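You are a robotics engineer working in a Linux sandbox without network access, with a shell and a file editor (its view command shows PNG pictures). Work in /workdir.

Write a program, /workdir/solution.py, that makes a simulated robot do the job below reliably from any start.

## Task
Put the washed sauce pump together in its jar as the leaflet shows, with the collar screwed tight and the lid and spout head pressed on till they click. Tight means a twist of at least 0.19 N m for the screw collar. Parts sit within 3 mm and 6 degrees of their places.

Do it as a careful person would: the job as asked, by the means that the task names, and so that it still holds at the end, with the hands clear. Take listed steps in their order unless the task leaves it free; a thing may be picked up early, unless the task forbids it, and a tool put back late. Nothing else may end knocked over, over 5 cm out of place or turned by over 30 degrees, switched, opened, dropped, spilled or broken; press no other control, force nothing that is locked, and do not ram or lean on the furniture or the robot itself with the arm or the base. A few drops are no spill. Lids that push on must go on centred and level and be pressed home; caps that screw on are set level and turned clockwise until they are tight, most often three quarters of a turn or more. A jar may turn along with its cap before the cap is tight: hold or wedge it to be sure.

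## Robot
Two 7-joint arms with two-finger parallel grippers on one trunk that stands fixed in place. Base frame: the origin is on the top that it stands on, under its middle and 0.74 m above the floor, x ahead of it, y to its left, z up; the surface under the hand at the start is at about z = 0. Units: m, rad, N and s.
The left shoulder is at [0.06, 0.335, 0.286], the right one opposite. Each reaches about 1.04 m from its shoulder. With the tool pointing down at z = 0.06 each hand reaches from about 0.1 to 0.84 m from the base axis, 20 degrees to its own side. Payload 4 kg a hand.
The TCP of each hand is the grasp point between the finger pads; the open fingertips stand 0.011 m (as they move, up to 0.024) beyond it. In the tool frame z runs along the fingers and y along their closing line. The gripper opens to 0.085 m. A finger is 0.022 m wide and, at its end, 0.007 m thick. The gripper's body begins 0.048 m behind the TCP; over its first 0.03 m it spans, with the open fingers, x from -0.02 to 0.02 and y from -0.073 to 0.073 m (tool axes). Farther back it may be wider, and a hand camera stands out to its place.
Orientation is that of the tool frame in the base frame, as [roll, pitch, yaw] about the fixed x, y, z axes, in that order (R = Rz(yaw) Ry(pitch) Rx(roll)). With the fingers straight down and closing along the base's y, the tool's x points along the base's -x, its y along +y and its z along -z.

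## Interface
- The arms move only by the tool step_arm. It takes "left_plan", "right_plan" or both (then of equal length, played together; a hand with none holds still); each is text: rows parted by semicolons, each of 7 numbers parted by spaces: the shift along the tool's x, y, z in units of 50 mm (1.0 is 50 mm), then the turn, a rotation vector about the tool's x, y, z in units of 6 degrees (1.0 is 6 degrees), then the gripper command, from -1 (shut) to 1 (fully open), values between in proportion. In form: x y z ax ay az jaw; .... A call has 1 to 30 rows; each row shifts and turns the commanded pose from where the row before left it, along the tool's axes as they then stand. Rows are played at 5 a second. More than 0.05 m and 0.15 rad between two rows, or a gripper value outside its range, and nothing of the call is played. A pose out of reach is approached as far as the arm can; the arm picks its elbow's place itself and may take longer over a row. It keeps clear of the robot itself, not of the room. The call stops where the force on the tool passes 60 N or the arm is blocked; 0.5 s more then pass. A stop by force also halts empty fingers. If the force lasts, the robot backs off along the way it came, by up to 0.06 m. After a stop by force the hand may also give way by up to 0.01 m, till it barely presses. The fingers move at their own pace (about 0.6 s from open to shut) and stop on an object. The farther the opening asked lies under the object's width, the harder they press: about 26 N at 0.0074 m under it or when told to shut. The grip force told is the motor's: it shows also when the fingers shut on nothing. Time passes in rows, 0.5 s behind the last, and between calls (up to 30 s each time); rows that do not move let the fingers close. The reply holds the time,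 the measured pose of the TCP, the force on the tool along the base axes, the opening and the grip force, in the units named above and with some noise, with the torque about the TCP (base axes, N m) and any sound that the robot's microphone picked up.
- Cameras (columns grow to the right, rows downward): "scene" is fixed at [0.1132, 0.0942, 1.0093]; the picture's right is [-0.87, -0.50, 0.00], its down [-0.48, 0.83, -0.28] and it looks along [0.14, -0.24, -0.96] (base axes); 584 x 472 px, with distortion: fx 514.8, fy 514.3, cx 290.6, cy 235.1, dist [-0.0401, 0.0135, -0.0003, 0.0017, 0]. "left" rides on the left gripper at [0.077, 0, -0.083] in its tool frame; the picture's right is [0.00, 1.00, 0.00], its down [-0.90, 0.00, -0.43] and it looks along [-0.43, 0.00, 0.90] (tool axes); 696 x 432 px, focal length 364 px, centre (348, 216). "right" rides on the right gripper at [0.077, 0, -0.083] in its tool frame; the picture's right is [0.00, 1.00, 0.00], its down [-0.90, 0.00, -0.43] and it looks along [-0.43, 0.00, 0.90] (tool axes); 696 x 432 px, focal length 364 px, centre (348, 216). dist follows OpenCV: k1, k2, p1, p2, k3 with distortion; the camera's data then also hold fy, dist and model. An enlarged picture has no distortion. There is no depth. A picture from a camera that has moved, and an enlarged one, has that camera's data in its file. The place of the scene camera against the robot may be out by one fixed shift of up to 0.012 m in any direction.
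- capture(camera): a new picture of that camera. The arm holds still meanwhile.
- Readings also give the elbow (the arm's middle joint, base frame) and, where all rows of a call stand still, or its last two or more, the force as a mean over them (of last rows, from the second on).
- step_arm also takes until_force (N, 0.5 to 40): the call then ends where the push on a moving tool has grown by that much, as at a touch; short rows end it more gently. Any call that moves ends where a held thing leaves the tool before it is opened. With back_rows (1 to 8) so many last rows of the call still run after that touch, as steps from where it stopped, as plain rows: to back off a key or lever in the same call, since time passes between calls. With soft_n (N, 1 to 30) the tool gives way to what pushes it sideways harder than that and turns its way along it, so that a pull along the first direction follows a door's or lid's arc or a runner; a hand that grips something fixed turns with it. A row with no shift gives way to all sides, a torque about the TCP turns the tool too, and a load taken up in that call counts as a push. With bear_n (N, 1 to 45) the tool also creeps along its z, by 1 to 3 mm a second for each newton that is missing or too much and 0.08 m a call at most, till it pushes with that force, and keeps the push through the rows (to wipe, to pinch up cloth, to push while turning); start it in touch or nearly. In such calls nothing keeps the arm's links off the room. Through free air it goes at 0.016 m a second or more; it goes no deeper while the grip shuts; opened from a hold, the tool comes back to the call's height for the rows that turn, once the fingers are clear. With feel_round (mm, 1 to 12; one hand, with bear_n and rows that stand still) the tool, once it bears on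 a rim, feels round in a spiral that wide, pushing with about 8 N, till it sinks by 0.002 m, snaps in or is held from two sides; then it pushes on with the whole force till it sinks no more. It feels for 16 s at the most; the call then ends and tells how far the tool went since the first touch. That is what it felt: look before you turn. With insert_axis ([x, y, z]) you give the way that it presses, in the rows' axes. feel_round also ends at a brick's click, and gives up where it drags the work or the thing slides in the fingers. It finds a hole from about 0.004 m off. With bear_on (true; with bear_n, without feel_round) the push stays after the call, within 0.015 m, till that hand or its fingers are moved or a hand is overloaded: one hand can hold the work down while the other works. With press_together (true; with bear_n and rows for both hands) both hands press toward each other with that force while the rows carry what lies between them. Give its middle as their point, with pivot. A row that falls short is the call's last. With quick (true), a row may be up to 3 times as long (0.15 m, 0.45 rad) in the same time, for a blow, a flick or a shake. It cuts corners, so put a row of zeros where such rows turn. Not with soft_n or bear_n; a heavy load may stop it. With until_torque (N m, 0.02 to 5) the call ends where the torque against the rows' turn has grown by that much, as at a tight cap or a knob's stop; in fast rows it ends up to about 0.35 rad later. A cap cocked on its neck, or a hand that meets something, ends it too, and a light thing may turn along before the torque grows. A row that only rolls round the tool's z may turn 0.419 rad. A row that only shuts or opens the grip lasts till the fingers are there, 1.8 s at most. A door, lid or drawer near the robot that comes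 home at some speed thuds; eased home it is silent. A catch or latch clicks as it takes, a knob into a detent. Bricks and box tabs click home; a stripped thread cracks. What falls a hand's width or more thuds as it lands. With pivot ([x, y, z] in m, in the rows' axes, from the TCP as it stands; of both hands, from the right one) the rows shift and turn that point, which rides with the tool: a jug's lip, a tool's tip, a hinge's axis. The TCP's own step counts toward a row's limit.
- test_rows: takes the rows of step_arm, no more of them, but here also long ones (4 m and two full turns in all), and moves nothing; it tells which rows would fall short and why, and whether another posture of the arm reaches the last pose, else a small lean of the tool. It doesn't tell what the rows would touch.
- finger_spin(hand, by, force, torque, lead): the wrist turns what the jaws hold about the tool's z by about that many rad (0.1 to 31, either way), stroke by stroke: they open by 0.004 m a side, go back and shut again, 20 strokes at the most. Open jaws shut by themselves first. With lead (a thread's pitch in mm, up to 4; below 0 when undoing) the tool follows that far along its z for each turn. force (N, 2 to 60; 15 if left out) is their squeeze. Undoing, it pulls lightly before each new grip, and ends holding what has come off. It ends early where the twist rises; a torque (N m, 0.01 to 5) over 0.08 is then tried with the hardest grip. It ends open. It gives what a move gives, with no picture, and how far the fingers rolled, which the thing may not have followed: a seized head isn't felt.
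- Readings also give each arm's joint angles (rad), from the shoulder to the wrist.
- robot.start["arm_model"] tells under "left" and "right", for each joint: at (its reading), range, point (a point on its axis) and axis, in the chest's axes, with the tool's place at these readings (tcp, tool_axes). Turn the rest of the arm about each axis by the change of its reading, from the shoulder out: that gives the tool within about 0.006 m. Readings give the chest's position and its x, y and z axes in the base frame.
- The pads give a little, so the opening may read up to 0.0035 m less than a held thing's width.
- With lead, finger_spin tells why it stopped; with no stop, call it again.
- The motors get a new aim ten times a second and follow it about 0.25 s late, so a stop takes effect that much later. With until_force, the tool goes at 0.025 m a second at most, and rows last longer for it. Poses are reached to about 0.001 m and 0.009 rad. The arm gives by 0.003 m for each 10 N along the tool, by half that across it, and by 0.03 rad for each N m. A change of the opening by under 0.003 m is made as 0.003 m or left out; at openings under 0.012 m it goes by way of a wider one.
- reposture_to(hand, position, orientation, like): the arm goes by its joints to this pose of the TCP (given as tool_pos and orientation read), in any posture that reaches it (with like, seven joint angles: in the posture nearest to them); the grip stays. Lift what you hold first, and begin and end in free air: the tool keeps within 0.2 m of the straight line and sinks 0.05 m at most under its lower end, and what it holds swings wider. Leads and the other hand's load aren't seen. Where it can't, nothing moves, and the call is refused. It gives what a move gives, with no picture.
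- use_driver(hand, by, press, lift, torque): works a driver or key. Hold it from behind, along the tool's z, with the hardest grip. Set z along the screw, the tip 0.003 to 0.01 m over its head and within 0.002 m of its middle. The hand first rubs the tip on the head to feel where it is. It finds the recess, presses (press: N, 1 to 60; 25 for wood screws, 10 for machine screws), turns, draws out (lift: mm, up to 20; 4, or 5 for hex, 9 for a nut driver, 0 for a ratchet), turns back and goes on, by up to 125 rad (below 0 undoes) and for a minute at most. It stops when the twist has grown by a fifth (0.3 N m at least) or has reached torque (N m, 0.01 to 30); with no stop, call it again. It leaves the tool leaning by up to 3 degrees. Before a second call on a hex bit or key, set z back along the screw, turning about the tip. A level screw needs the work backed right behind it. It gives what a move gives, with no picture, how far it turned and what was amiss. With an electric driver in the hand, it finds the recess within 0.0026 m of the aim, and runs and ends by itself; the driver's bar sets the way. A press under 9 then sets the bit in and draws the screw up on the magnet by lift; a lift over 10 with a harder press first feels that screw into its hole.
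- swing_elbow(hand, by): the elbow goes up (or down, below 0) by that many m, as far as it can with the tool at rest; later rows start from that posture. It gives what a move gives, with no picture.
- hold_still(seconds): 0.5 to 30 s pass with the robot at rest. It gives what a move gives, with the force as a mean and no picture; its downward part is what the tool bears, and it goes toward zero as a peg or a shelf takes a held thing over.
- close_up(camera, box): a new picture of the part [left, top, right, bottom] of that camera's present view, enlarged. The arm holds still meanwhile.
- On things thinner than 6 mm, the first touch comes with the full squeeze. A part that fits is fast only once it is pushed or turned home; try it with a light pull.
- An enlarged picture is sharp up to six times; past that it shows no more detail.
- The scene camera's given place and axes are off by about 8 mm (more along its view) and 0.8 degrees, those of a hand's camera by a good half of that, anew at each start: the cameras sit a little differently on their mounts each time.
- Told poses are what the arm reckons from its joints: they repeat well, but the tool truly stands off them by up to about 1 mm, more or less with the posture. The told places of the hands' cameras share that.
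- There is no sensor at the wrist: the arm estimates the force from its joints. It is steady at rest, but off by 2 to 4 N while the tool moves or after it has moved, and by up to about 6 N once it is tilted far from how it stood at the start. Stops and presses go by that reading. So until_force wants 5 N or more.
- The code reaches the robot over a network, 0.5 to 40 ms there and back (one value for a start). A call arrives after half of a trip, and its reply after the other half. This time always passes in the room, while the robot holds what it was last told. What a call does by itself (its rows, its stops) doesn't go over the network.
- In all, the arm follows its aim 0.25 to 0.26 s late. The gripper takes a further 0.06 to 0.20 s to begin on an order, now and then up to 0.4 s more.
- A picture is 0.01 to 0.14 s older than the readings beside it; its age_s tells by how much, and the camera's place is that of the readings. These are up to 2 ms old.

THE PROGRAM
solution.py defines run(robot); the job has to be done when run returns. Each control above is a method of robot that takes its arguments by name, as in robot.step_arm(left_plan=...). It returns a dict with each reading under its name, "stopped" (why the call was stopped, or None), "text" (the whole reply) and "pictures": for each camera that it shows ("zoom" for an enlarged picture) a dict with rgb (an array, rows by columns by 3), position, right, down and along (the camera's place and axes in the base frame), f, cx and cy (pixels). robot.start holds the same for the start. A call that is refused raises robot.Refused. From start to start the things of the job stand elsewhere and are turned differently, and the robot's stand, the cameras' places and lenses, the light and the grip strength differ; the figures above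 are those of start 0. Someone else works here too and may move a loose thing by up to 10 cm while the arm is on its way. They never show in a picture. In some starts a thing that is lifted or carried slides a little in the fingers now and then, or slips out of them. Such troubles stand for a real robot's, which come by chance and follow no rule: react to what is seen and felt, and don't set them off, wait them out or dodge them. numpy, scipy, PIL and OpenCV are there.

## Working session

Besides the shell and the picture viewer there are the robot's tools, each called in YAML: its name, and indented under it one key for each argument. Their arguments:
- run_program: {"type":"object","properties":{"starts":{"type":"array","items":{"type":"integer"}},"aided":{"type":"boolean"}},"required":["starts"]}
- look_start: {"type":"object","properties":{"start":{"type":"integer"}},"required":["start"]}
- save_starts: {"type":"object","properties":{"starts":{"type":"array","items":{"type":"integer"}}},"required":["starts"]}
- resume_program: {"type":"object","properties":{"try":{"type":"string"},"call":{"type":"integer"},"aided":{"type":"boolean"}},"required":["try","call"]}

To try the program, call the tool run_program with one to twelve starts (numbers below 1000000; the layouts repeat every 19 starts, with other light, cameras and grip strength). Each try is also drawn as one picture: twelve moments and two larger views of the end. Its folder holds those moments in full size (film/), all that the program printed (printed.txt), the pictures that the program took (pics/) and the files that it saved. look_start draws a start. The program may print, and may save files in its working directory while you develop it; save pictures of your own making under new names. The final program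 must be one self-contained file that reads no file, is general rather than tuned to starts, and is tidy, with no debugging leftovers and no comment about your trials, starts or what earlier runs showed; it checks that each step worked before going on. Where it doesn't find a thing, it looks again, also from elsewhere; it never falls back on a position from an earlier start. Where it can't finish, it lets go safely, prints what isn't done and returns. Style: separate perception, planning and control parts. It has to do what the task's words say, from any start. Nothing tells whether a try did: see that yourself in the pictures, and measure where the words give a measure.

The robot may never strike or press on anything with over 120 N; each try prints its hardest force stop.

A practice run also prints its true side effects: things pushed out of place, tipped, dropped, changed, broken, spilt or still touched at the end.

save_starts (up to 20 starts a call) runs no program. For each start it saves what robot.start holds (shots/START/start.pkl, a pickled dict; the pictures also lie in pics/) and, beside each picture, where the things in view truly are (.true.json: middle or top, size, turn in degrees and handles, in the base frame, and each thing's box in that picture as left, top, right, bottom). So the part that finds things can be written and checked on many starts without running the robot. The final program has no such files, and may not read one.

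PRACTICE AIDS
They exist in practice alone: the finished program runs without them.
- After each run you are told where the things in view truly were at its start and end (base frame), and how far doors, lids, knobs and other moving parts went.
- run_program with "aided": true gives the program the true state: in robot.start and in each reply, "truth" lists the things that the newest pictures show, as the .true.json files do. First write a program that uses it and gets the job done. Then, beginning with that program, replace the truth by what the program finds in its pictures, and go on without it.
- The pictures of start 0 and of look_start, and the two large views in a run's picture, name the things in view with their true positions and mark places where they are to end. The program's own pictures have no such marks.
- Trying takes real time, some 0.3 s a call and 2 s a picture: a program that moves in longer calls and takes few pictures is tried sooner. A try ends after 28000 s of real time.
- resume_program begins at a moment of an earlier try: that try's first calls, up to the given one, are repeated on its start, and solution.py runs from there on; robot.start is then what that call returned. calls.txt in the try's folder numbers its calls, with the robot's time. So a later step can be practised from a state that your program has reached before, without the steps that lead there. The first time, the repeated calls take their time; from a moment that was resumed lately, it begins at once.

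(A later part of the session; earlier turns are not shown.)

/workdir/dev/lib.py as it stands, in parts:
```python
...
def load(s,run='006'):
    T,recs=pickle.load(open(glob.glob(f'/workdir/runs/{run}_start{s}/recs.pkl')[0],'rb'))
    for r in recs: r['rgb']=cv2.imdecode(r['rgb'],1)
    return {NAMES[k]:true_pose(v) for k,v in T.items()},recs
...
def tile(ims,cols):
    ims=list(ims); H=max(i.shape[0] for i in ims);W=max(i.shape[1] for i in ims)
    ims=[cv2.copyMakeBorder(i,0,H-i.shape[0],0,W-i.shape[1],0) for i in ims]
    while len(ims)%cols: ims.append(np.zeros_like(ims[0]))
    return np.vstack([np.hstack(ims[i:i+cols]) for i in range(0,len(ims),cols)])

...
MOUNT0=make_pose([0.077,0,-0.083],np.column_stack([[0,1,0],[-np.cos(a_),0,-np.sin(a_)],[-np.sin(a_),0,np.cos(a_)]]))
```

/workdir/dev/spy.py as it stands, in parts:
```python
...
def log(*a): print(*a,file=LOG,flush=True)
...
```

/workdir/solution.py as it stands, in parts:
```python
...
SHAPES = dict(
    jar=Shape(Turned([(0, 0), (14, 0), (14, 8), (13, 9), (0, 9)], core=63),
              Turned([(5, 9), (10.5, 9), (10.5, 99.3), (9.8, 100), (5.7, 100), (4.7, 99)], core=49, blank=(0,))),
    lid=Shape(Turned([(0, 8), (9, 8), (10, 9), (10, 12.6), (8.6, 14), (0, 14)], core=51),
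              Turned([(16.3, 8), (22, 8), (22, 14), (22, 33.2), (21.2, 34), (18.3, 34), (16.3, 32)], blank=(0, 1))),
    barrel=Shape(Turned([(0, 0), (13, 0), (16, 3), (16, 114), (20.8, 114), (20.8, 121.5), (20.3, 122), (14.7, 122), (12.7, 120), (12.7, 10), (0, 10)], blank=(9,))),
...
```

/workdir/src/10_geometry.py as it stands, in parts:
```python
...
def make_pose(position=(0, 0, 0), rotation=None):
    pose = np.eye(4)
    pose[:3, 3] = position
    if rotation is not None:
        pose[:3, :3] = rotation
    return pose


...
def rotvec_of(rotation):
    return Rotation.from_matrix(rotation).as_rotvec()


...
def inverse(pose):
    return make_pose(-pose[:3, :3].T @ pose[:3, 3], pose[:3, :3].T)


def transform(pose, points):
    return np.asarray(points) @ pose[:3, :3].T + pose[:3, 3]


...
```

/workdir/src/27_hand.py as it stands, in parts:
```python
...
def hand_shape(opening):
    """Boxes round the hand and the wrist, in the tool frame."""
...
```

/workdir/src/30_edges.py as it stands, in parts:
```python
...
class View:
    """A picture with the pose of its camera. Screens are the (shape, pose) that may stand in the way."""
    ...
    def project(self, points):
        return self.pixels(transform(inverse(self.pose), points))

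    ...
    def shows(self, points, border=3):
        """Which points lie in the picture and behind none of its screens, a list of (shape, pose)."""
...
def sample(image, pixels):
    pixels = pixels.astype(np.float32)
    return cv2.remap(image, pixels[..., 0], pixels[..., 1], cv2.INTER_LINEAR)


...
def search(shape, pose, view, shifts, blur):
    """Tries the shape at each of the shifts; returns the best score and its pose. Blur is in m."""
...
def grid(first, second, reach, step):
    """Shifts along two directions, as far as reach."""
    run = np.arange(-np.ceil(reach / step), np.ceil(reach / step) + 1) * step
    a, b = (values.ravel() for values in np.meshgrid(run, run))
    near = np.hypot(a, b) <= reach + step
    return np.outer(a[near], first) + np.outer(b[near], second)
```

```bash
cd /workdir && cat dev/e5.py dev/e6.py dev/ba.py dev/e3.py; ls runs; ls shots/0 shots/0/pics; cat shots/0/pics/000_left.true.json | head -c 2500
```

```text
GRIP=dict(lid=(0.044,0.018),barrel=(0.0416,0.108),ball=(0.018,0.002),spring=(0.024,0.043),plunger=(0.012,0.078),bush=(0.041,0.009),collar=(0.056,0.012),ring=(0.028,0.003),spout=(0.038,0.012))
ENTRY=dict(lid=0.1,barrel=0.126,ball=0.134,spring=0.134,plunger=0.134,bush=0.21,collar=0.21,ring=0.21,spout=0.21)
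FLOOR=dict(lid=0.085,barrel=0.0205,ball=0.134,spring=0.093,plunger=0.058,bush=0.124,collar=0.10,ring=0.14,spout=0.15)
def leaflet_points(t):
    P=upright(t['centre'][0],t['centre'][1],0,np.radians(t['yaw']+90))
    u,v=np.meshgrid(np.linspace(0,1,25),np.linspace(-.21,.21,30))
    return transform(P,np.c_[-0.0965+0.193*u.ravel()*.9,v.ravel(),0.265*u.ravel()])
def obstacles(robot,but):
    pts=[leaflet_points(robot.T['leaflet'])]
    for n,t in robot.T.items():
        if n not in('leaflet',but): pts.append(transform(true_pose(t),SHAPES[n].surface))
    a,z=np.meshgrid(np.linspace(0,6.3,24),np.linspace(0,0.3,20))
    for s in(1,-1): pts.append(np.c_[0.06+0.05*np.cos(a.ravel()),s*0.335+0.05*np.sin(a.ravel()),z.ravel()])
    return np.vstack(pts)
def grasp_at(P,n,yaw,pitch):
    w,h=GRIP[n]; G=tool_pose(P[:3,3],yaw,pitch)
    G=shifted(G,-G[:3,2]*(fingertip(w)-0.008))
    low=G[2,3]-fingertip(w)*np.cos(pitch)-0.011*abs(np.sin(pitch))
    return raised(G,P[2,3]+h-low)
def run(robot):
    robot=Spy(robot); arms={s:Arm(robot,s) for s in SIDES}
    for s,A in arms.items(): A.swing(parking_pose(s))
    robot.capture(camera='scene')
    def see():
        robot.capture(camera='scene')
    for s,A in arms.items():
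        if len(robot.T)<12:
            for y in (0.3,0.0):
                A.swing(tool_pose((0.3,y*SIDES[s],0.38),SIDES[s]*np.pi/2)); robot.capture(camera=s)
            A.swing(parking_pose(s))
    last=None
    for n in GRIP:
      for attempt in range(3):
        log('==',n,attempt); robot.watch=[n]; w,h=GRIP[n]
        if robot.T[n]['tilt']>20 and n!='ball': log('TOPPLED',robot.T[n]); return
        P=true_pose(robot.T[n]); J=true_pose(robot.T['jar']); obs=obstacles(robot,n); best=None
        for s in SIDES:
            for pitch in (0,0.2,0.35,0.5):
                for yaw in np.arange(24)*np.pi/12:
                    if n=='spout' and abs(np.sin(yaw-yaw_of(P)))<0.8: continue
                    G=grasp_at(P,n,yaw,pitch); m=min(leeway(s,G),leeway(s,raised(G,0.3-G[2,3])))
                    if m<0.05: continue
                    c=clearance(G,min(w+0.02,0.085),obs); H=inverse(G)@P
                    yaws=[yaw_of(J)] if n=='spout' else yaw_of(J)+np.arange(4)*np.pi/2 if n=='lid' else yaw_of(P)+np.arange(-4,5)*np.pi/8
                    for y2 in yaws:
                        Q=upright(J[0,3],J[1,3],FLOOR[n],y2)@inverse(H); m2=min(leeway(s,Q),leeway(s,raised(Q,.1)))
                        dy=wrap(y2-yaw_of(P)); dq=joints_for(s,Q)[6]-joints_for(s,G)[6]
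                        if m2<0.05 or abs(dq)>2.6: continue
                        cost=3*pitch+0.2*abs(dy)+0.15*abs(joints_for(s,Q)[6])+0.1*abs(joints_for(s,G)[6])+200*max(0.015-c,0)+10*max(0,-SIDES[s]*P[1,3])+3*max(0,.2-min(m,m2))
                        if best is None or cost<best[0]: best=(cost,s,yaw,pitch,dy,c)
        log('plan',best); _,s,yaw,pitch,dy,c=best; A=arms[s]
        if last not in(None,s): arms[last].swing(parking_pose(last))
        last=s
        G=grasp_at(P,n,yaw,pitch); A.swing(raised(G,0.32-G[2,3])); A.set_fingers(w+0.02); robot.capture(camera=s)
        A.move(raised(G,0.06)); robot.capture(camera=s)
        P2=true_pose(robot.T[n])
        if distance(P,P2)>0.002: A.move(raised(G,0.32-G[2,3])); continue
        A.move(G,step=0.01,until_force=12); A.set_fingers(0); H=inverse(A.pose)@true_pose(robot.T[n]); H=inverse(G)@P
        J=true_pose(robot.T['jar']); goal=lambda z:upright(J[0,3],J[1,3],z,yaw_of(P)+dy)@inverse(H)
        z=max(ENTRY[n],0.13)+0.025
        st=A.move(raised(G,z)); 
        st=st or (A.swing(goal(z+0.03)) if abs(dy)>0.9 else None) or A.move(goal(z),rest=2); robot.capture(camera=s)
        if A.opening<w-0.006:
            log('LOST'); robot.capture(camera=s); A.rest(1); A.rest(1); A.set_fingers(0.05); A.move(raised(A.pose,0.32-A.pose[2,3])); A.rest(2); see(); A.rest(); continue
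        J=true_pose(robot.T['jar']); off=J[:3,3]-true_pose(robot.T[n])[:3,3]; off[2]=0
        if np.linalg.norm(off)>0.0016: log('correct',off); J=shifted(J,off)
        robot.watch=[n,'jar']+(['plunger'] if n in('bush','collar','ring','spout') else [])
        A.move(goal(ENTRY[n]+0.006),rest=2); robot.capture(camera=s)
        A.move(goal(FLOOR[n]),step=0.004,until_force=8); A.rest(); robot.capture(camera=s)
        if n in('lid','spout'):
            for k in range(14):
                A.move(raised(A.aim,-0.002),step=0.002,rest=2)
                if 'snap' in A.reply['text'] or abs(A.force[2])>45: break
        if n=='collar':
            robot.watch=['collar','jar']
            A.set_fingers(w+0.02); A.move(raised(A.pose,0.03))
            V=tool_pose(J[:3,3],np.arctan2(J[1,3]-SIDES[s]*.335,J[0,3]-.06)+np.pi+1.5); C=true_pose(robot.T['collar']); G=grasp_at(C,n,yaw_of(V)+np.pi,0)
            A.move(raised(A.aim,0.07)); A.swing(raised(G,0.1)); A.move(G,step=0.01,until_force=10)
            for k in range(3):
                A.read(robot.finger_spin(hand=s,by=20,force=20,torque=0.25,lead=3)); A.aim=A.pose; A.asked_opening=A.opening
                if 'stop' in A.reply['text'] or 'twist' in A.reply['text']: break
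            A.swing(A.pose) if False else None
            A.move(A.aim@upright(0,0,0,-0.5)); A.move(A.aim@upright(0,0,0,0.05)); A.rest(1)
            A.set_fingers(0); A.rest(1)
            for k in range(8):
                A.move(A.aim@upright(0,0,0,0.015),rest=3)
            robot.capture(camera=s)
        A.set_fingers(w+0.02); A.move(raised(A.pose,0.05)); A.move(raised(A.pose,0.32-A.pose[2,3])); robot.capture(camera=s)
        break
    arms[last].swing(parking_pose(last))
def run(robot):
    robot=Spy(robot); A=Arm(robot,'left'); robot.capture(camera='left')
    if A.pose[2,3]<0.2:
        robot.watch=['collar','jar','lid']
        A.move(A.aim@upright(0,0,0,-0.8)); A.move(A.aim@upright(0,0,0,0.05)); A.rest(1); A.set_fingers(0); A.rest(1)
        for k in range(26): A.move(A.aim@upright(0,0,0,0.02),rest=3)
    else:
        robot.watch=['spout','plunger']
        A.set_fingers(0); J=true_pose(robot.T['jar']); G=tool_pose((J[0,3],J[1,3],0.25),yaw_of(A.pose)+np.pi)
        A.move(G); robot.capture(camera='left'); A.move(raised(G,-0.03),step=0.004,until_force=6)
        for k in range(8): A.move(raised(A.aim,-0.002),rest=2)
        A.move(raised(A.aim,0.05)); A.rest(2)
from lib import *
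a=0.4458
MOUNT0=make_pose([0.077,0,-0.083],np.column_stack([[0,1,0],[-np.cos(a),0,-np.sin(a)],[-np.sin(a),0,np.cos(a)]]))
def calib(views,S,P0,reaches=(3e-3,2e-3,1e-3,.6e-3,.4e-3),verbose=False):
    """views with .told; returns correction, pose"""
    spread=np.array([.005,.005,.005,.008,.008,.008,.02,.02,.0005,.002,.002,.1])
    def un(x):
        x=x*spread
        return make_pose(x[:3],turn(x[3:6])),displaced(P0,x[6:],P0)
    ms=[]
    for v in views:
        v.pose=v.told
        sc,P=search(S,P0,v,grid([1,0,0],[0,1,0],0.015,0.001),0.001)
        f=refine(S,P,v,P,[.02,.02,.01,.01,.01,.1],(3e-3,2e-3,1e-3))
        ms.append(match_edges(S,f.pose,v,1e-3,2.5e-3))
    x=np.zeros(12)
    for k,reach in enumerate((10e-3,)+reaches):
        C,P=un(x)
        if k:
            for v in views: v.pose=v.told@C
            ms=[match_edges(S,P,v,reach,2.5e-3) for v in views]
        def res(x):
            C,P=un(x)
            return np.concatenate([robust(m.misses(inverse(m.view.told@C)@P),m.weights*40/m.weights.sum(),reach/2) for m in ms]+[x])
        x=least_squares(res,x,max_nfev=10).x
    C,P=un(x)
    for v in views: v.pose=v.told@C
    return C,P,x*spread
def profile_map(items,core,rs,zs,shape=None):
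    """items: (view,pose)."""
    acc=np.zeros((len(zs),len(rs)));cnt=np.zeros_like(acc)+1e-6
    ang=np.linspace(0,2*np.pi,96,endpoint=False)
    if core:
        o=np.repeat(np.array([[1,0],[0,1],[-1,0],[0,-1.]]),24,0); base=o*core+o[:,::-1]*np.tile(np.linspace(-core,core,24),4)[:,None]
    else: o=np.c_[np.cos(ang),np.sin(ang)]; base=o*0
    t=np.c_[-o[:,1],o[:,0],0*ang]
    for v,P in items:
        for i,z in enumerate(zs):
            pts=np.concatenate([base[None]+rs[:,None,None]*o[None],np.full((len(rs),96,1),z)],2)
            W=transform(P,pts); px=v.project(W); al=unit(v.project(transform(P,pts+1e-4*t))-px); n=al[...,::-1]*[1,-1]
            T=sample(v.tensor,px); e=np.maximum(T[...,0]*n[...,0]**2+2*T[...,1]*n[...,0]*n[...,1]+T[...,2]*n[...,1]**2,0)
            ok=np.all((px>2)&(px<v.size-3),-1)
            acc[i]+=(np.log1p(e/4)*(e/(T[...,0]+T[...,2]+1e-6))**4*ok).sum(1);cnt[i]+=ok.sum(1)
    return acc/cnt
def show_map(M,rs,zs,off=0,k=5,prof=()):
    im=cv2.applyColorMap(np.clip((M/M.max())**1.3*255,0,255).astype(np.uint8),cv2.COLORMAP_INFERNO)
    im=cv2.resize(im,None,fx=k,fy=k,interpolation=cv2.INTER_CUBIC)[::-1].copy()
    X=lambda r:int(((r-rs[0])/(rs[1]-rs[0])+.5)*k); Y=lambda z:im.shape[0]-int(((z-zs[0])/(zs[1]-zs[0])+.5)*k)
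    for r in range(int(np.ceil(rs[0]*1e3)),int(rs[-1]*1e3)+1):
        cv2.line(im,(X(r/1e3),0),(X(r/1e3),im.shape[0]),(90,90,90),1)
        if r%2==0: cv2.putText(im,str(r+off),(X(r/1e3)-8,12),0,.4,(255,255,255))
    for z in range(int(np.ceil(zs[0]*1e3)),int(zs[-1]*1e3)+1):
        cv2.line(im,(0,Y(z/1e3)),(im.shape[1],Y(z/1e3)),(90,90,90),1)
        if z%2==0: cv2.putText(im,str(z),(0,Y(z/1e3)+4),0,.4,(255,255,255))
    for p in prof: cv2.polylines(im,[np.array([[X(r),Y(z)] for r,z in p])],True,(255,255,0),1)
    return im
def run(robot):
    L,R=Arm(robot,'left'),Arm(robot,'right')
    T=truth(robot.start); recs=[]
    def rec(A,r,kind):
        k='zoom' if 'zoom' in r['pictures'] else A.h
        p=dict(r['pictures'][k]); p.update(hand=A.h,kind=kind,tp=A.p,tR=A.R,w=A.w,q=A.q,truth=r['truth'])
        p['rgb']=cv2.imencode('.png',p['rgb'])[1]
        recs.append(p)
    PARK(L);PARK(R)
    r=robot.capture(camera='scene'); T.update(truth(r)); p=dict(r['pictures']['scene']); p.update(kind='scene',hand='scene',truth=r['truth']); p['rgb']=cv2.imencode('.png',p['rgb'])[1]; recs.append(p)
    for A,s in ((L,1),(R,-1)):
        for (x,y,yaw) in [(0.33,0.42,-np.pi/2),(0.33,0.2,-np.pi/2),(0.33,0.0,-np.pi/2),(0.33,0.0,-np.pi),(0.33,0.0,-1.5*np.pi),(0.34,0.25,-1.5*np.pi)]:
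            try:
                R2(A,[x,s*y,0.38],ori(s*yaw)); A.hold()
            except robot.Refused as e:
                log('REFUSED',A.h,x,y,yaw,e); continue
            r=robot.capture(camera=A.h); T.update(truth(r)); rec(A,r,'survey')
        c=np.array(T['sauce jar']['centre'])
        az=np.arctan2(c[1]-s*0.3354,c[0]-0.06)
        for z,qs in ((0.30,[2.3,0,-2.3]),(0.2,[-2.3,0,2.3])):
            for q7 in qs:
                try:
                    R2(A,[c[0],c[1],z],ori(az+np.pi+q7)); A.hold()
                except robot.Refused as e:
                    log('REFUSED',A.h,z,q7,e); continue
                rec(A,A.zoom([c[0],c[1],0.1],0.085),'jar')
        R2(A,[c[0],c[1],0.33],ori(az+np.pi+2.3))
        PARK(A)
    pickle.dump((T,recs),open('recs.pkl','wb'))
002_start3
003_start3
004_start3
005_start12
006_start12
006_start19
006_start20
006_start21
006_start22
006_start23
006_start24
006_start25
006_start26
006_start27
006_start28
006_start29
007_start12
007_start3
008_start12
008_start3
009_start0
009_start1
009_start10
009_start11
009_start13
009_start2
009_start4
009_start5
009_start6
009_start7
009_start8
009_start9
010_start1
011_start1
012_start1
013_start1
shots/0:
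pics
start.pkl

shots/0/pics:
000_left.json
000_left.png
000_left.true.json
000_right.json
000_right.png
000_right.true.json
000_scene.json
000_scene.png
000_scene.true.json
{"time_s": 0.0, "things": [{"name": "sauce jar", "centre": [0.41, -0.096, 0.05], "size": [0.154, 0.154, 0.1], "yaw": -88.0, "tilt": 0, "foot_top_z": [0.0, 0.1], "box": [0, 2, 211, 176]}, {"name": "pump barrel", "centre": [0.349, -0.364, 0.061], "size": [0.041, 0.041, 0.122], "yaw": -33.0, "tilt": 0, "foot_top_z": [0.0, 0.122]}, {"name": "valve ball", "centre": [0.395, 0.048, 0.009], "size": [0.018, 0.018, 0.018], "yaw": 100.0, "tilt": 0, "foot_top_z": [0.0, 0.018], "box": [251, 66, 269, 85]}, {"name": "pump spring", "centre": [0.468, -0.237, 0.029], "size": [0.024, 0.024, 0.058], "yaw": -12.0, "tilt": 0, "foot_top_z": [0.0, 0.058], "box": [0, 136, 12, 162]}, {"name": "pump plunger", "centre": [0.18, -0.252, 0.048], "size": [0.025, 0.025, 0.096], "yaw": 142.0, "tilt": 0, "foot_top_z": [0.0, 0.096]}, {"name": "guide bush", "centre": [0.191, -0.399, 0.009], "size": [0.04, 0.04, 0.017], "yaw": 133.0, "tilt": 0, "foot_top_z": [0.0, 0.017]}, {"name": "portion ring", "centre": [0.222, -0.081, 0.008], "size": [0.027, 0.027, 0.016], "yaw": -18.0, "tilt": 0, "foot_top_z": [0.0, 0.016]}, {"name": "jar lid", "centre": [0.241, 0.066, 0.017], "size": [0.122, 0.122, 0.034], "yaw": -13.0, "tilt": 0, "foot_top_z": [0.0, 0.034]}, {"name": "screw collar", "centre": [0.415, 0.256, 0.018], "size": [0.056, 0.056, 0.036], "yaw": -153.0, "tilt": 0, "foot_top_z": [0.0, 0.036], "box": [432, 67, 497, 128]}, {"name": "spout head", "centre": [0.417, 0.107, 0.016], "size": [0.038, 0.11, 0.032], "yaw": -77.0, "tilt": 0, "foot_top_z": [0.0, 0.032], "box": [299, 41, 345, 153]}, {"name": "ball rest", "centre": [0.309, -0.235, 0.01],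 "size": [0.05, 0.05, 0.02], "yaw": -90.0, "tilt": 0, "foot_top_z": [0.0, 0.02]}, {"name": "leaflet", "centre": [0.677, -0.12, 0.133], "size": [0.42, 0.193, 0.265], "yaw": -88.0, "tilt": 0, "foot_top_z": [0.0, 0.265], "box": [0, 228, 318, 432]}]}
```

View /workdir/start0/pics/000_scene.png

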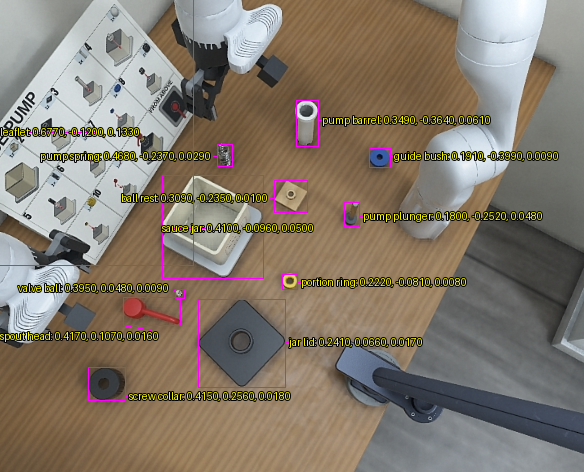

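```bash
cd /workdir && cat > dev/t12.py <<'E'
from lib import *
ims=[]
for s in (19,22,26):
    T,recs=load(s)
    sv=[r for r in recs if r['kind']=='survey']
    for i in (0,2,6):
        ims.append(sv[i]['rgb'][...,::-1])
cv2.imwrite('v/a.png',cv2.resize(tile(ims,3),None,fx=.9,fy=.9,interpolation=cv2.INTER_AREA))
print([k for k in recs[1].keys()])
E
python3 dev/t12.py
```

```text
['position', 'right', 'down', 'along', 'f', 'cx', 'cy', 'age_s', 'rgb', 'hand', 'kind', 'tp', 'tR', 'w', 'q', 'truth']
```

View /workdir/v/a.png

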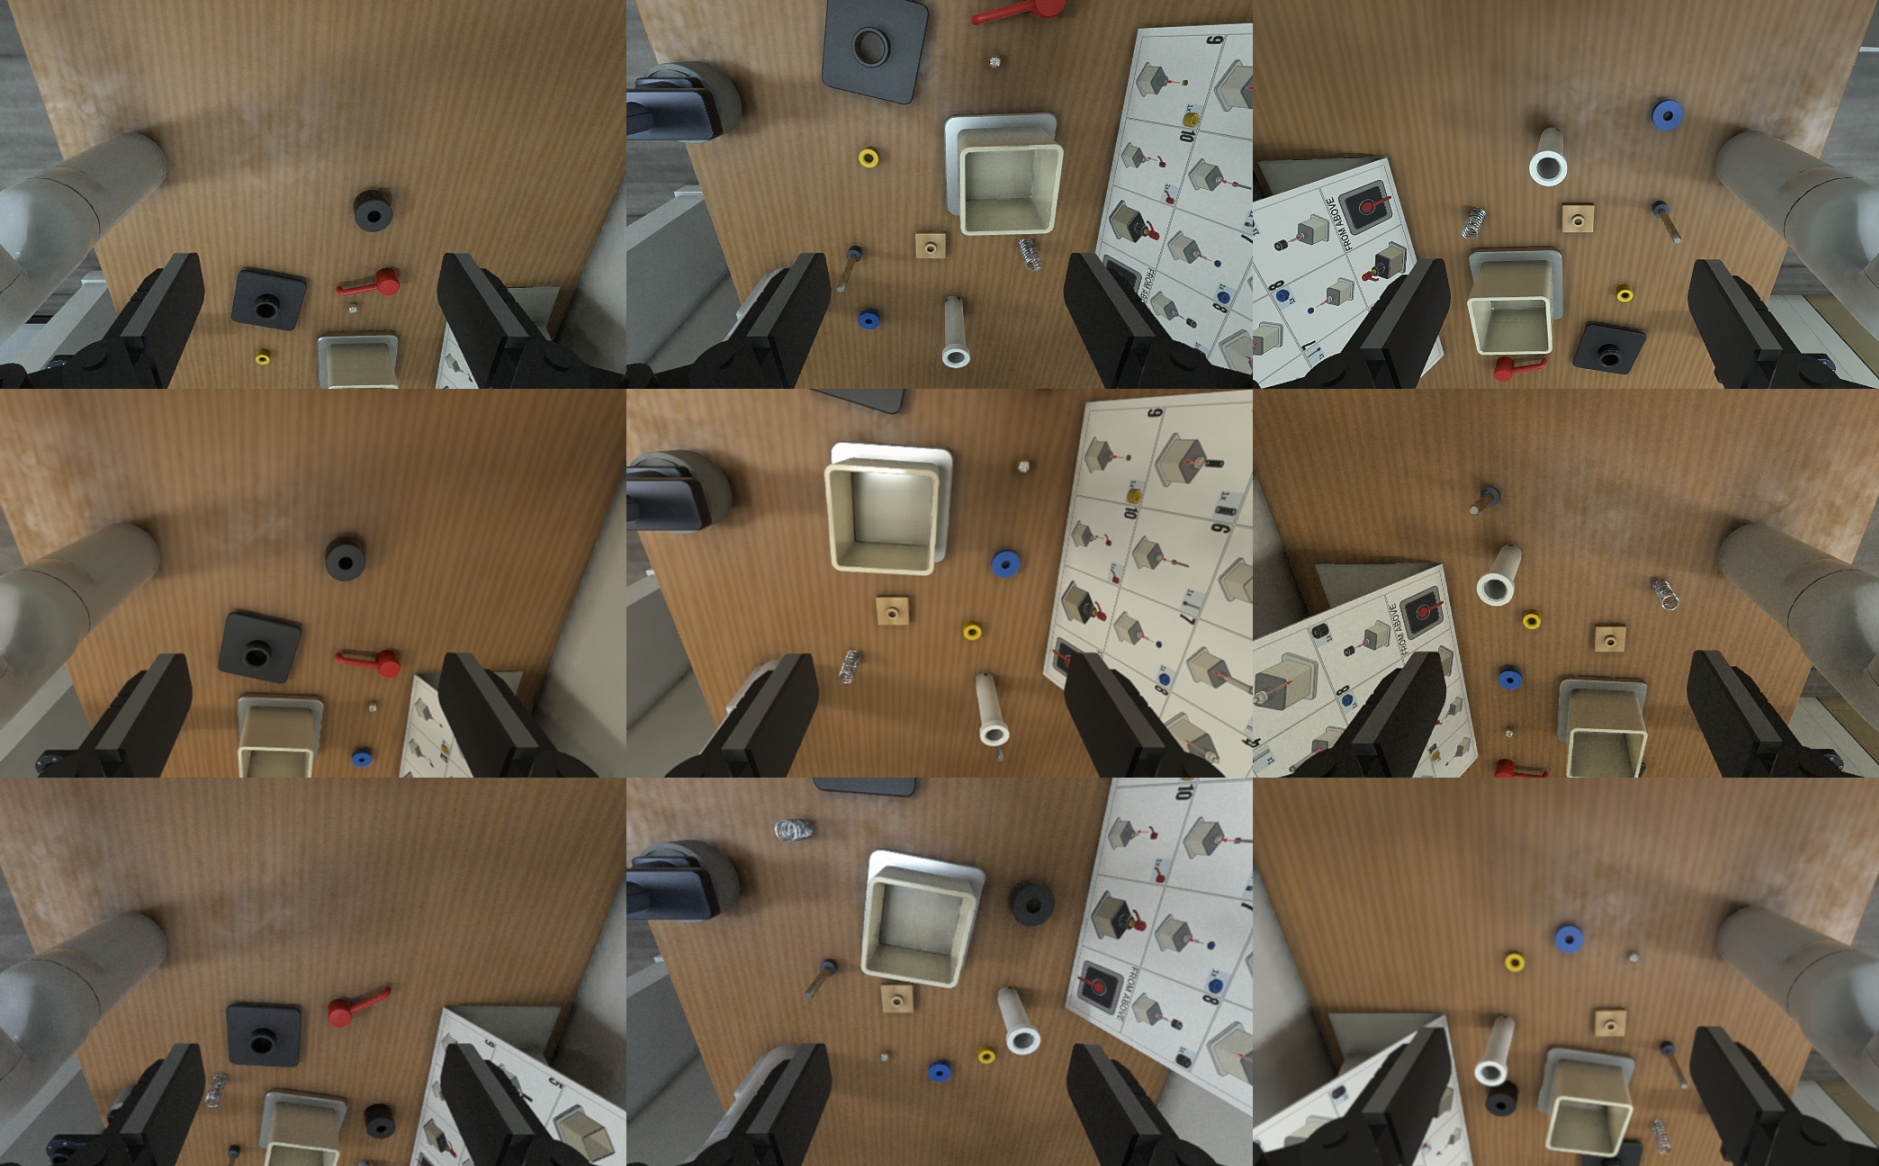

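```bash
cd /workdir && grep -n "zoom" -A8 dev/explib.py | head -30; python3 - <<'E'
import sys; sys.path.insert(0,'dev')
from lib import *
T,recs=load(19)
for r in recs:
    if r['kind']=='jar':
        told=make_pose(r['position'],np.column_stack([r['right'],r['down'],r['along']]))
        d=inverse(make_pose(r['tp'],r['tR'])@MOUNT0)@told
        print(r['rgb'].shape,r['f'],r['cx'],r['cy'],r['position'],r['along'],d[:3,3]*1e3,rotvec_of(d[:3,:3])*1e3,r['age_s'])
st=pickle.load(open('shots/0/start.pkl','rb'))
print(st.keys())
for j in st['arm_model']['left']['joints'] if 'joints' in st['arm_model']['left'] else st['arm_model']['left'].items(): print(j)
E
```

```text
54:    def zoom(s,P,rad):
55-        u,v,d=proj(s.cam(),P); k=rad*s.cam()['f']/d
56-        t0=time.time()
57-        r=s.robot.close_up(camera=s.h,box=[int(u-k),int(v-k),int(u+k),int(v+k)])
58:        log('zoom',r['text'],'rt %.1f'%(time.time()-t0))
59-        return r
60-def proj(pic,P):
61-    d=np.array(P)-pic['position']
62-    z=d@pic['along']
63-    return pic['cx']+pic['f']*(d@pic['right'])/z, pic['cy']+pic['f']*(d@pic['down'])/z, z
64-def truth(r):
65-    t=r['truth']
66-    if isinstance(t,dict):
(432, 696, 3) 734.2 348.0 349.2 [ 0.4211 -0.0208  0.3829] [-0.0709 -0.4244 -0.9027] [-0.9642  0.6639  0.4876] [-0.9785 -1.4313  1.7183] 0.027
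(432, 696, 3) 734.2 349.0 351.3 [ 0.4567 -0.1567  0.3827] [-0.2694  0.3349 -0.9029] [1.3624 0.307  0.4767] [ 1.5102 -0.0514  1.8064] 0.039
(432, 696, 3) 730.8 349.0 351.6 [ 0.3311 -0.0934  0.3824] [ 0.4343 -0.0216 -0.9005] [-0.6896 -1.2078 -0.3483] [ 0.9766 -1.8579  0.0659] 0.041
(432, 696, 3) 503.6 349.4 240.9 [ 0.3312 -0.0927  0.2822] [ 0.4345 -0.0212 -0.9004] [-0.5112 -1.2565 -0.2604] [ 0.8033 -1.9555  0.6584] 0.044
(432, 696, 3) 503.6 348.0 240.9 [ 0.4577 -0.1565  0.2824] [-0.272   0.3347 -0.9022] [1.3576 0.0983 0.2099] [ 1.8719 -0.2628  1.0025] 0.019
(432, 696, 3) 503.6 348.7 240.9 [ 0.4206 -0.0208  0.2827] [-0.0678 -0.4268 -0.9018] [-1.2792  0.7189  0.452 ] [-1.1046 -0.0897  1.4758] 0.02
(432, 696, 3) 734.2 348.0 351.3 [ 0.3352 -0.0764  0.3825] [ 0.4206 -0.1073 -0.9009] [ 0.9744 -0.1336  0.5649] [-0.2203 -1.6725 -0.2986] 0.019
(432, 696, 3) 730.8 349.0 349.6 [ 0.4747 -0.0517  0.3822] [-0.3567 -0.2442 -0.9018] [-0.5844 -0.9819 -0.2215] [-0.173  0.712  3.263] 0.047
(432, 696, 3) 730.8 349.0 349.6 [ 0.4006 -0.1717  0.3821] [ 0.0569  0.4266 -0.9027] [-0.409   0.9243  0.6064] [ 2.9327 -1.3123  0.9197] 0.036
(432, 696, 3) 502.0 348.0 241.5 [ 0.4009 -0.1716  0.2822] [ 0.0571  0.4266 -0.9026] [-0.3469  0.4715  0.8325] [ 2.8547 -1.4995  0.9876] 0.042
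(432, 696, 3) 503.6 349.4 240.9 [ 0.4742 -0.0521  0.2823] [-0.3569 -0.243  -0.902 ] [-0.2832 -0.4752  0.1558] [1.3348 0.5012 0.7649] 0.037
(432, 696, 3) 502.0 349.4 241.5 [ 0.3359 -0.0771  0.2822] [ 0.4203 -0.103  -0.9016] [0.7704 0.1271 0.6691] [ 0.3074 -2.3159  0.2859] 0.025
dict_keys(['stopped', 'text', 'time', 'left_tool_pos', 'left_orientation', 'left_force', 'left_ft_torque', 'left_opening', 'left_grasp_force', 'left_joint angles', 'left_elbow', 'right_tool_pos', 'right_orientation', 'right_force', 'right_ft_torque', 'right_opening', 'right_grasp_force', 'right_joint angles', 'right_elbow', 'chest position', 'chest axes', 'pictures', 'arm_model'])
('at', [-0.05411, 0.34854, -0.73077, 1.45072, 0.233, 1.43012, 2.46249])
('range', [[-3.05433, 3.05433], [-2.19911, 2.19911], [-3.05433, 3.05433], [0.03491, 2.53073], [-3.05433, 3.05433], [-2.04204, 2.04204], [-3.05433, 3.05433]])
('point', [[0.06, 0.33, -0.1283], [0.0597, 0.3354, 0.0], [0.1311, 0.3456, 0.1978], [0.1991, 0.3446, 0.3969], [0.356, 0.21, 0.3692], [0.4375, 0.144, 0.3544], [0.4375, 0.1439, 0.187]])
('axis', [[0.0, 0.0, -1.0], [-0.0541, 0.9985, 0.0], [0.3411, 0.0185, 0.9399], [0.5861, 0.7775, -0.228], [0.7705, -0.6219, -0.1399], [0.6282, 0.7781, 0.0007], [0.0007, 0.0004, -1.0]])
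('slides', [False, False, False, False, False, False, False])
('tcp', [0.4376, 0.1439, 0.0449])
('tool_axes', [[-1.0, 0.0001, -0.0007], [0.0001, 1.0, 0.0004], [0.0007, 0.0004, -1.0]])
```

```bash
cd /workdir && cat > dev/t13.py <<'E'
from lib import *
# colour statistics per part relative to the first view's wood
def tint(rgb):
    L=np.log(cv2.GaussianBlur(rgb.astype(np.float32),(0,0),1.0)+8)
    return np.dstack([L[...,0]-L[...,2],L[...,1]-(L[...,0]+L[...,2])/2,L.mean(2)])
acc={}
for s in [12]+list(range(19,30)):
    T,recs=load(s)
    for hand in ('left','right'):
        sv=[r for r in recs if r['kind']=='survey' and r['hand']==hand]; wood=None
        for r in sv:
            tp=make_pose(r['tp'],r['tR']); v=View(r,tp@MOUNT0,[(hand_shape(0.085),tp)]); t=tint(v.rgb)
            g=np.array([(x,y,0) for x in np.arange(.12,.46,.01) for y in np.arange(-.6,.6,.01)]); g=g[v.shows(g)]
            w=np.median(sample(t,v.project(g)[None])[0],0)
            if wood is None: wood=w
            acc.setdefault('woodmed',[]).append((w-wood)[None]); acc.setdefault('wood',[]).append(sample(t,v.project(g)[None])[0]-wood)
            for n,P in T.items():
                S=SHAPES[n]; c=transform(P,S.middle)
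                if not v.shows(transform(P,S.surface)).mean()>(0.9 if n!='leaflet' else .5): continue
                if n!='leaflet': sc,P=search(S,P,v,grid(AHEAD,LEFT,.012,.001),.001)
                p=transform(P,S.surface); p=p[v.shows(p)]
                acc.setdefault(n,[]).append(sample(t,v.project(p)[None])[0]-wood)
for n,a in acc.items():
    med=np.array([np.median(x,0) for x in a]); al=np.vstack(a)
    print(f'{n:8s}',len(a),' | '.join(' '.join(f'{q:5.2f}' for q in np.percentile(med[:,k],[1,10,50,90,99])) for k in range(3)),' all',' | '.join(' '.join(f'{q:5.2f}' for q in np.percentile(al[:,k],[5,25,75,95])) for k in range(2)))
E
time python3 dev/t13.py
```

```text
woodmed  144 -0.02  0.00  0.07  0.11  0.12 |  0.00  0.00  0.01  0.02  0.02 | -0.27 -0.17 -0.06  0.00  0.09  all  0.00  0.03  0.10  0.11 |  0.00  0.00  0.01  0.02
wood     144 -0.02  0.00  0.07  0.11  0.12 | -0.00  0.00  0.01  0.02  0.02 | -0.27 -0.17 -0.06  0.00  0.09  all -0.49 -0.07  0.12  0.16 | -0.03 -0.01  0.02  0.03
jar      97 -0.36 -0.35 -0.30 -0.20 -0.19 |  0.01  0.01  0.02  0.03  0.03 | -0.10  0.01  0.12  0.36  0.43  all -0.48 -0.36 -0.21 -0.11 | -0.03  0.00  0.04  0.05
spring   92 -0.48 -0.44 -0.39 -0.29 -0.15 | -0.03 -0.03 -0.03 -0.02  0.00 | -0.25 -0.17 -0.02  0.13  0.32  all -0.52 -0.45 -0.26 -0.05 | -0.04 -0.03 -0.02 -0.00
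bush     89 -1.49 -1.46 -1.38 -1.19 -0.59 | -0.11 -0.10 -0.09 -0.08 -0.05 | -0.41 -0.27 -0.09  0.08  0.17  all -1.55 -1.45 -1.06 -0.58 | -0.15 -0.13 -0.08 -0.06
ring     92 -0.30  0.40  0.70  0.81  0.86 |  0.02  0.27  0.41  0.46  0.48 | -0.44 -0.35 -0.12  0.07  0.22  all  0.24  0.51  0.85  1.21 |  0.15  0.28  0.46  0.60
lid      90 -0.57 -0.55 -0.54 -0.51 -0.48 | -0.04 -0.04 -0.03 -0.03 -0.03 | -0.89 -0.78 -0.53 -0.29 -0.11  all -0.57 -0.55 -0.46 -0.13 | -0.05 -0.04 -0.03 -0.01
collar   84 -0.53 -0.51 -0.44 -0.35 -0.31 | -0.04 -0.03 -0.03 -0.02 -0.02 | -0.95 -0.82 -0.69 -0.51 -0.21  all -0.54 -0.51 -0.13  0.04 | -0.05 -0.04 -0.02  0.01
spout    72  0.22  0.45  0.60  0.68  0.72 | -0.46 -0.44 -0.41 -0.37 -0.27 | -0.64 -0.56 -0.39 -0.23 -0.09  all  0.22  0.43  0.70  0.97 | -0.52 -0.48 -0.27 -0.14
rest     104 -0.21 -0.13 -0.04 -0.00  0.02 |  0.01  0.02  0.03  0.04  0.05 | -0.03  0.08  0.22  0.34  0.46  all -0.20 -0.10 -0.00  0.08 |  0.01  0.02  0.04  0.05
ball     86 -0.21 -0.17 -0.11 -0.07  0.01 | -0.02 -0.01 -0.01 -0.00  0.02 | -0.36 -0.26 -0.10  0.03  0.11  all -0.44 -0.30 -0.01  0.10 | -0.03 -0.02  0.00  0.02
plunger  76 -0.45 -0.25 -0.09 -0.02  0.01 | -0.04 -0.02 -0.01 -0.00  0.01 | -0.59 -0.50 -0.34 -0.16  0.24  all -0.61 -0.36  0.06  0.19 | -0.04 -0.03  0.01  0.04
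barrel   70 -0.47 -0.43 -0.38 -0.31 -0.28 | -0.02 -0.02 -0.01 -0.01 -0.01 | -0.01  0.09  0.22  0.39  0.45  all -0.49 -0.45 -0.29 -0.20 | -0.03 -0.02 -0.01  0.00
leaflet  15 -0.46 -0.46 -0.45 -0.44 -0.43 | -0.02 -0.02 -0.02 -0.01 -0.01 |  0.43  0.44  0.53  0.59  0.62  all -0.48 -0.46 -0.43 -0.11 | -0.03 -0.02 -0.01  0.01
real	0m34.130s
user	0m31.761s
sys	0m1.284s
```

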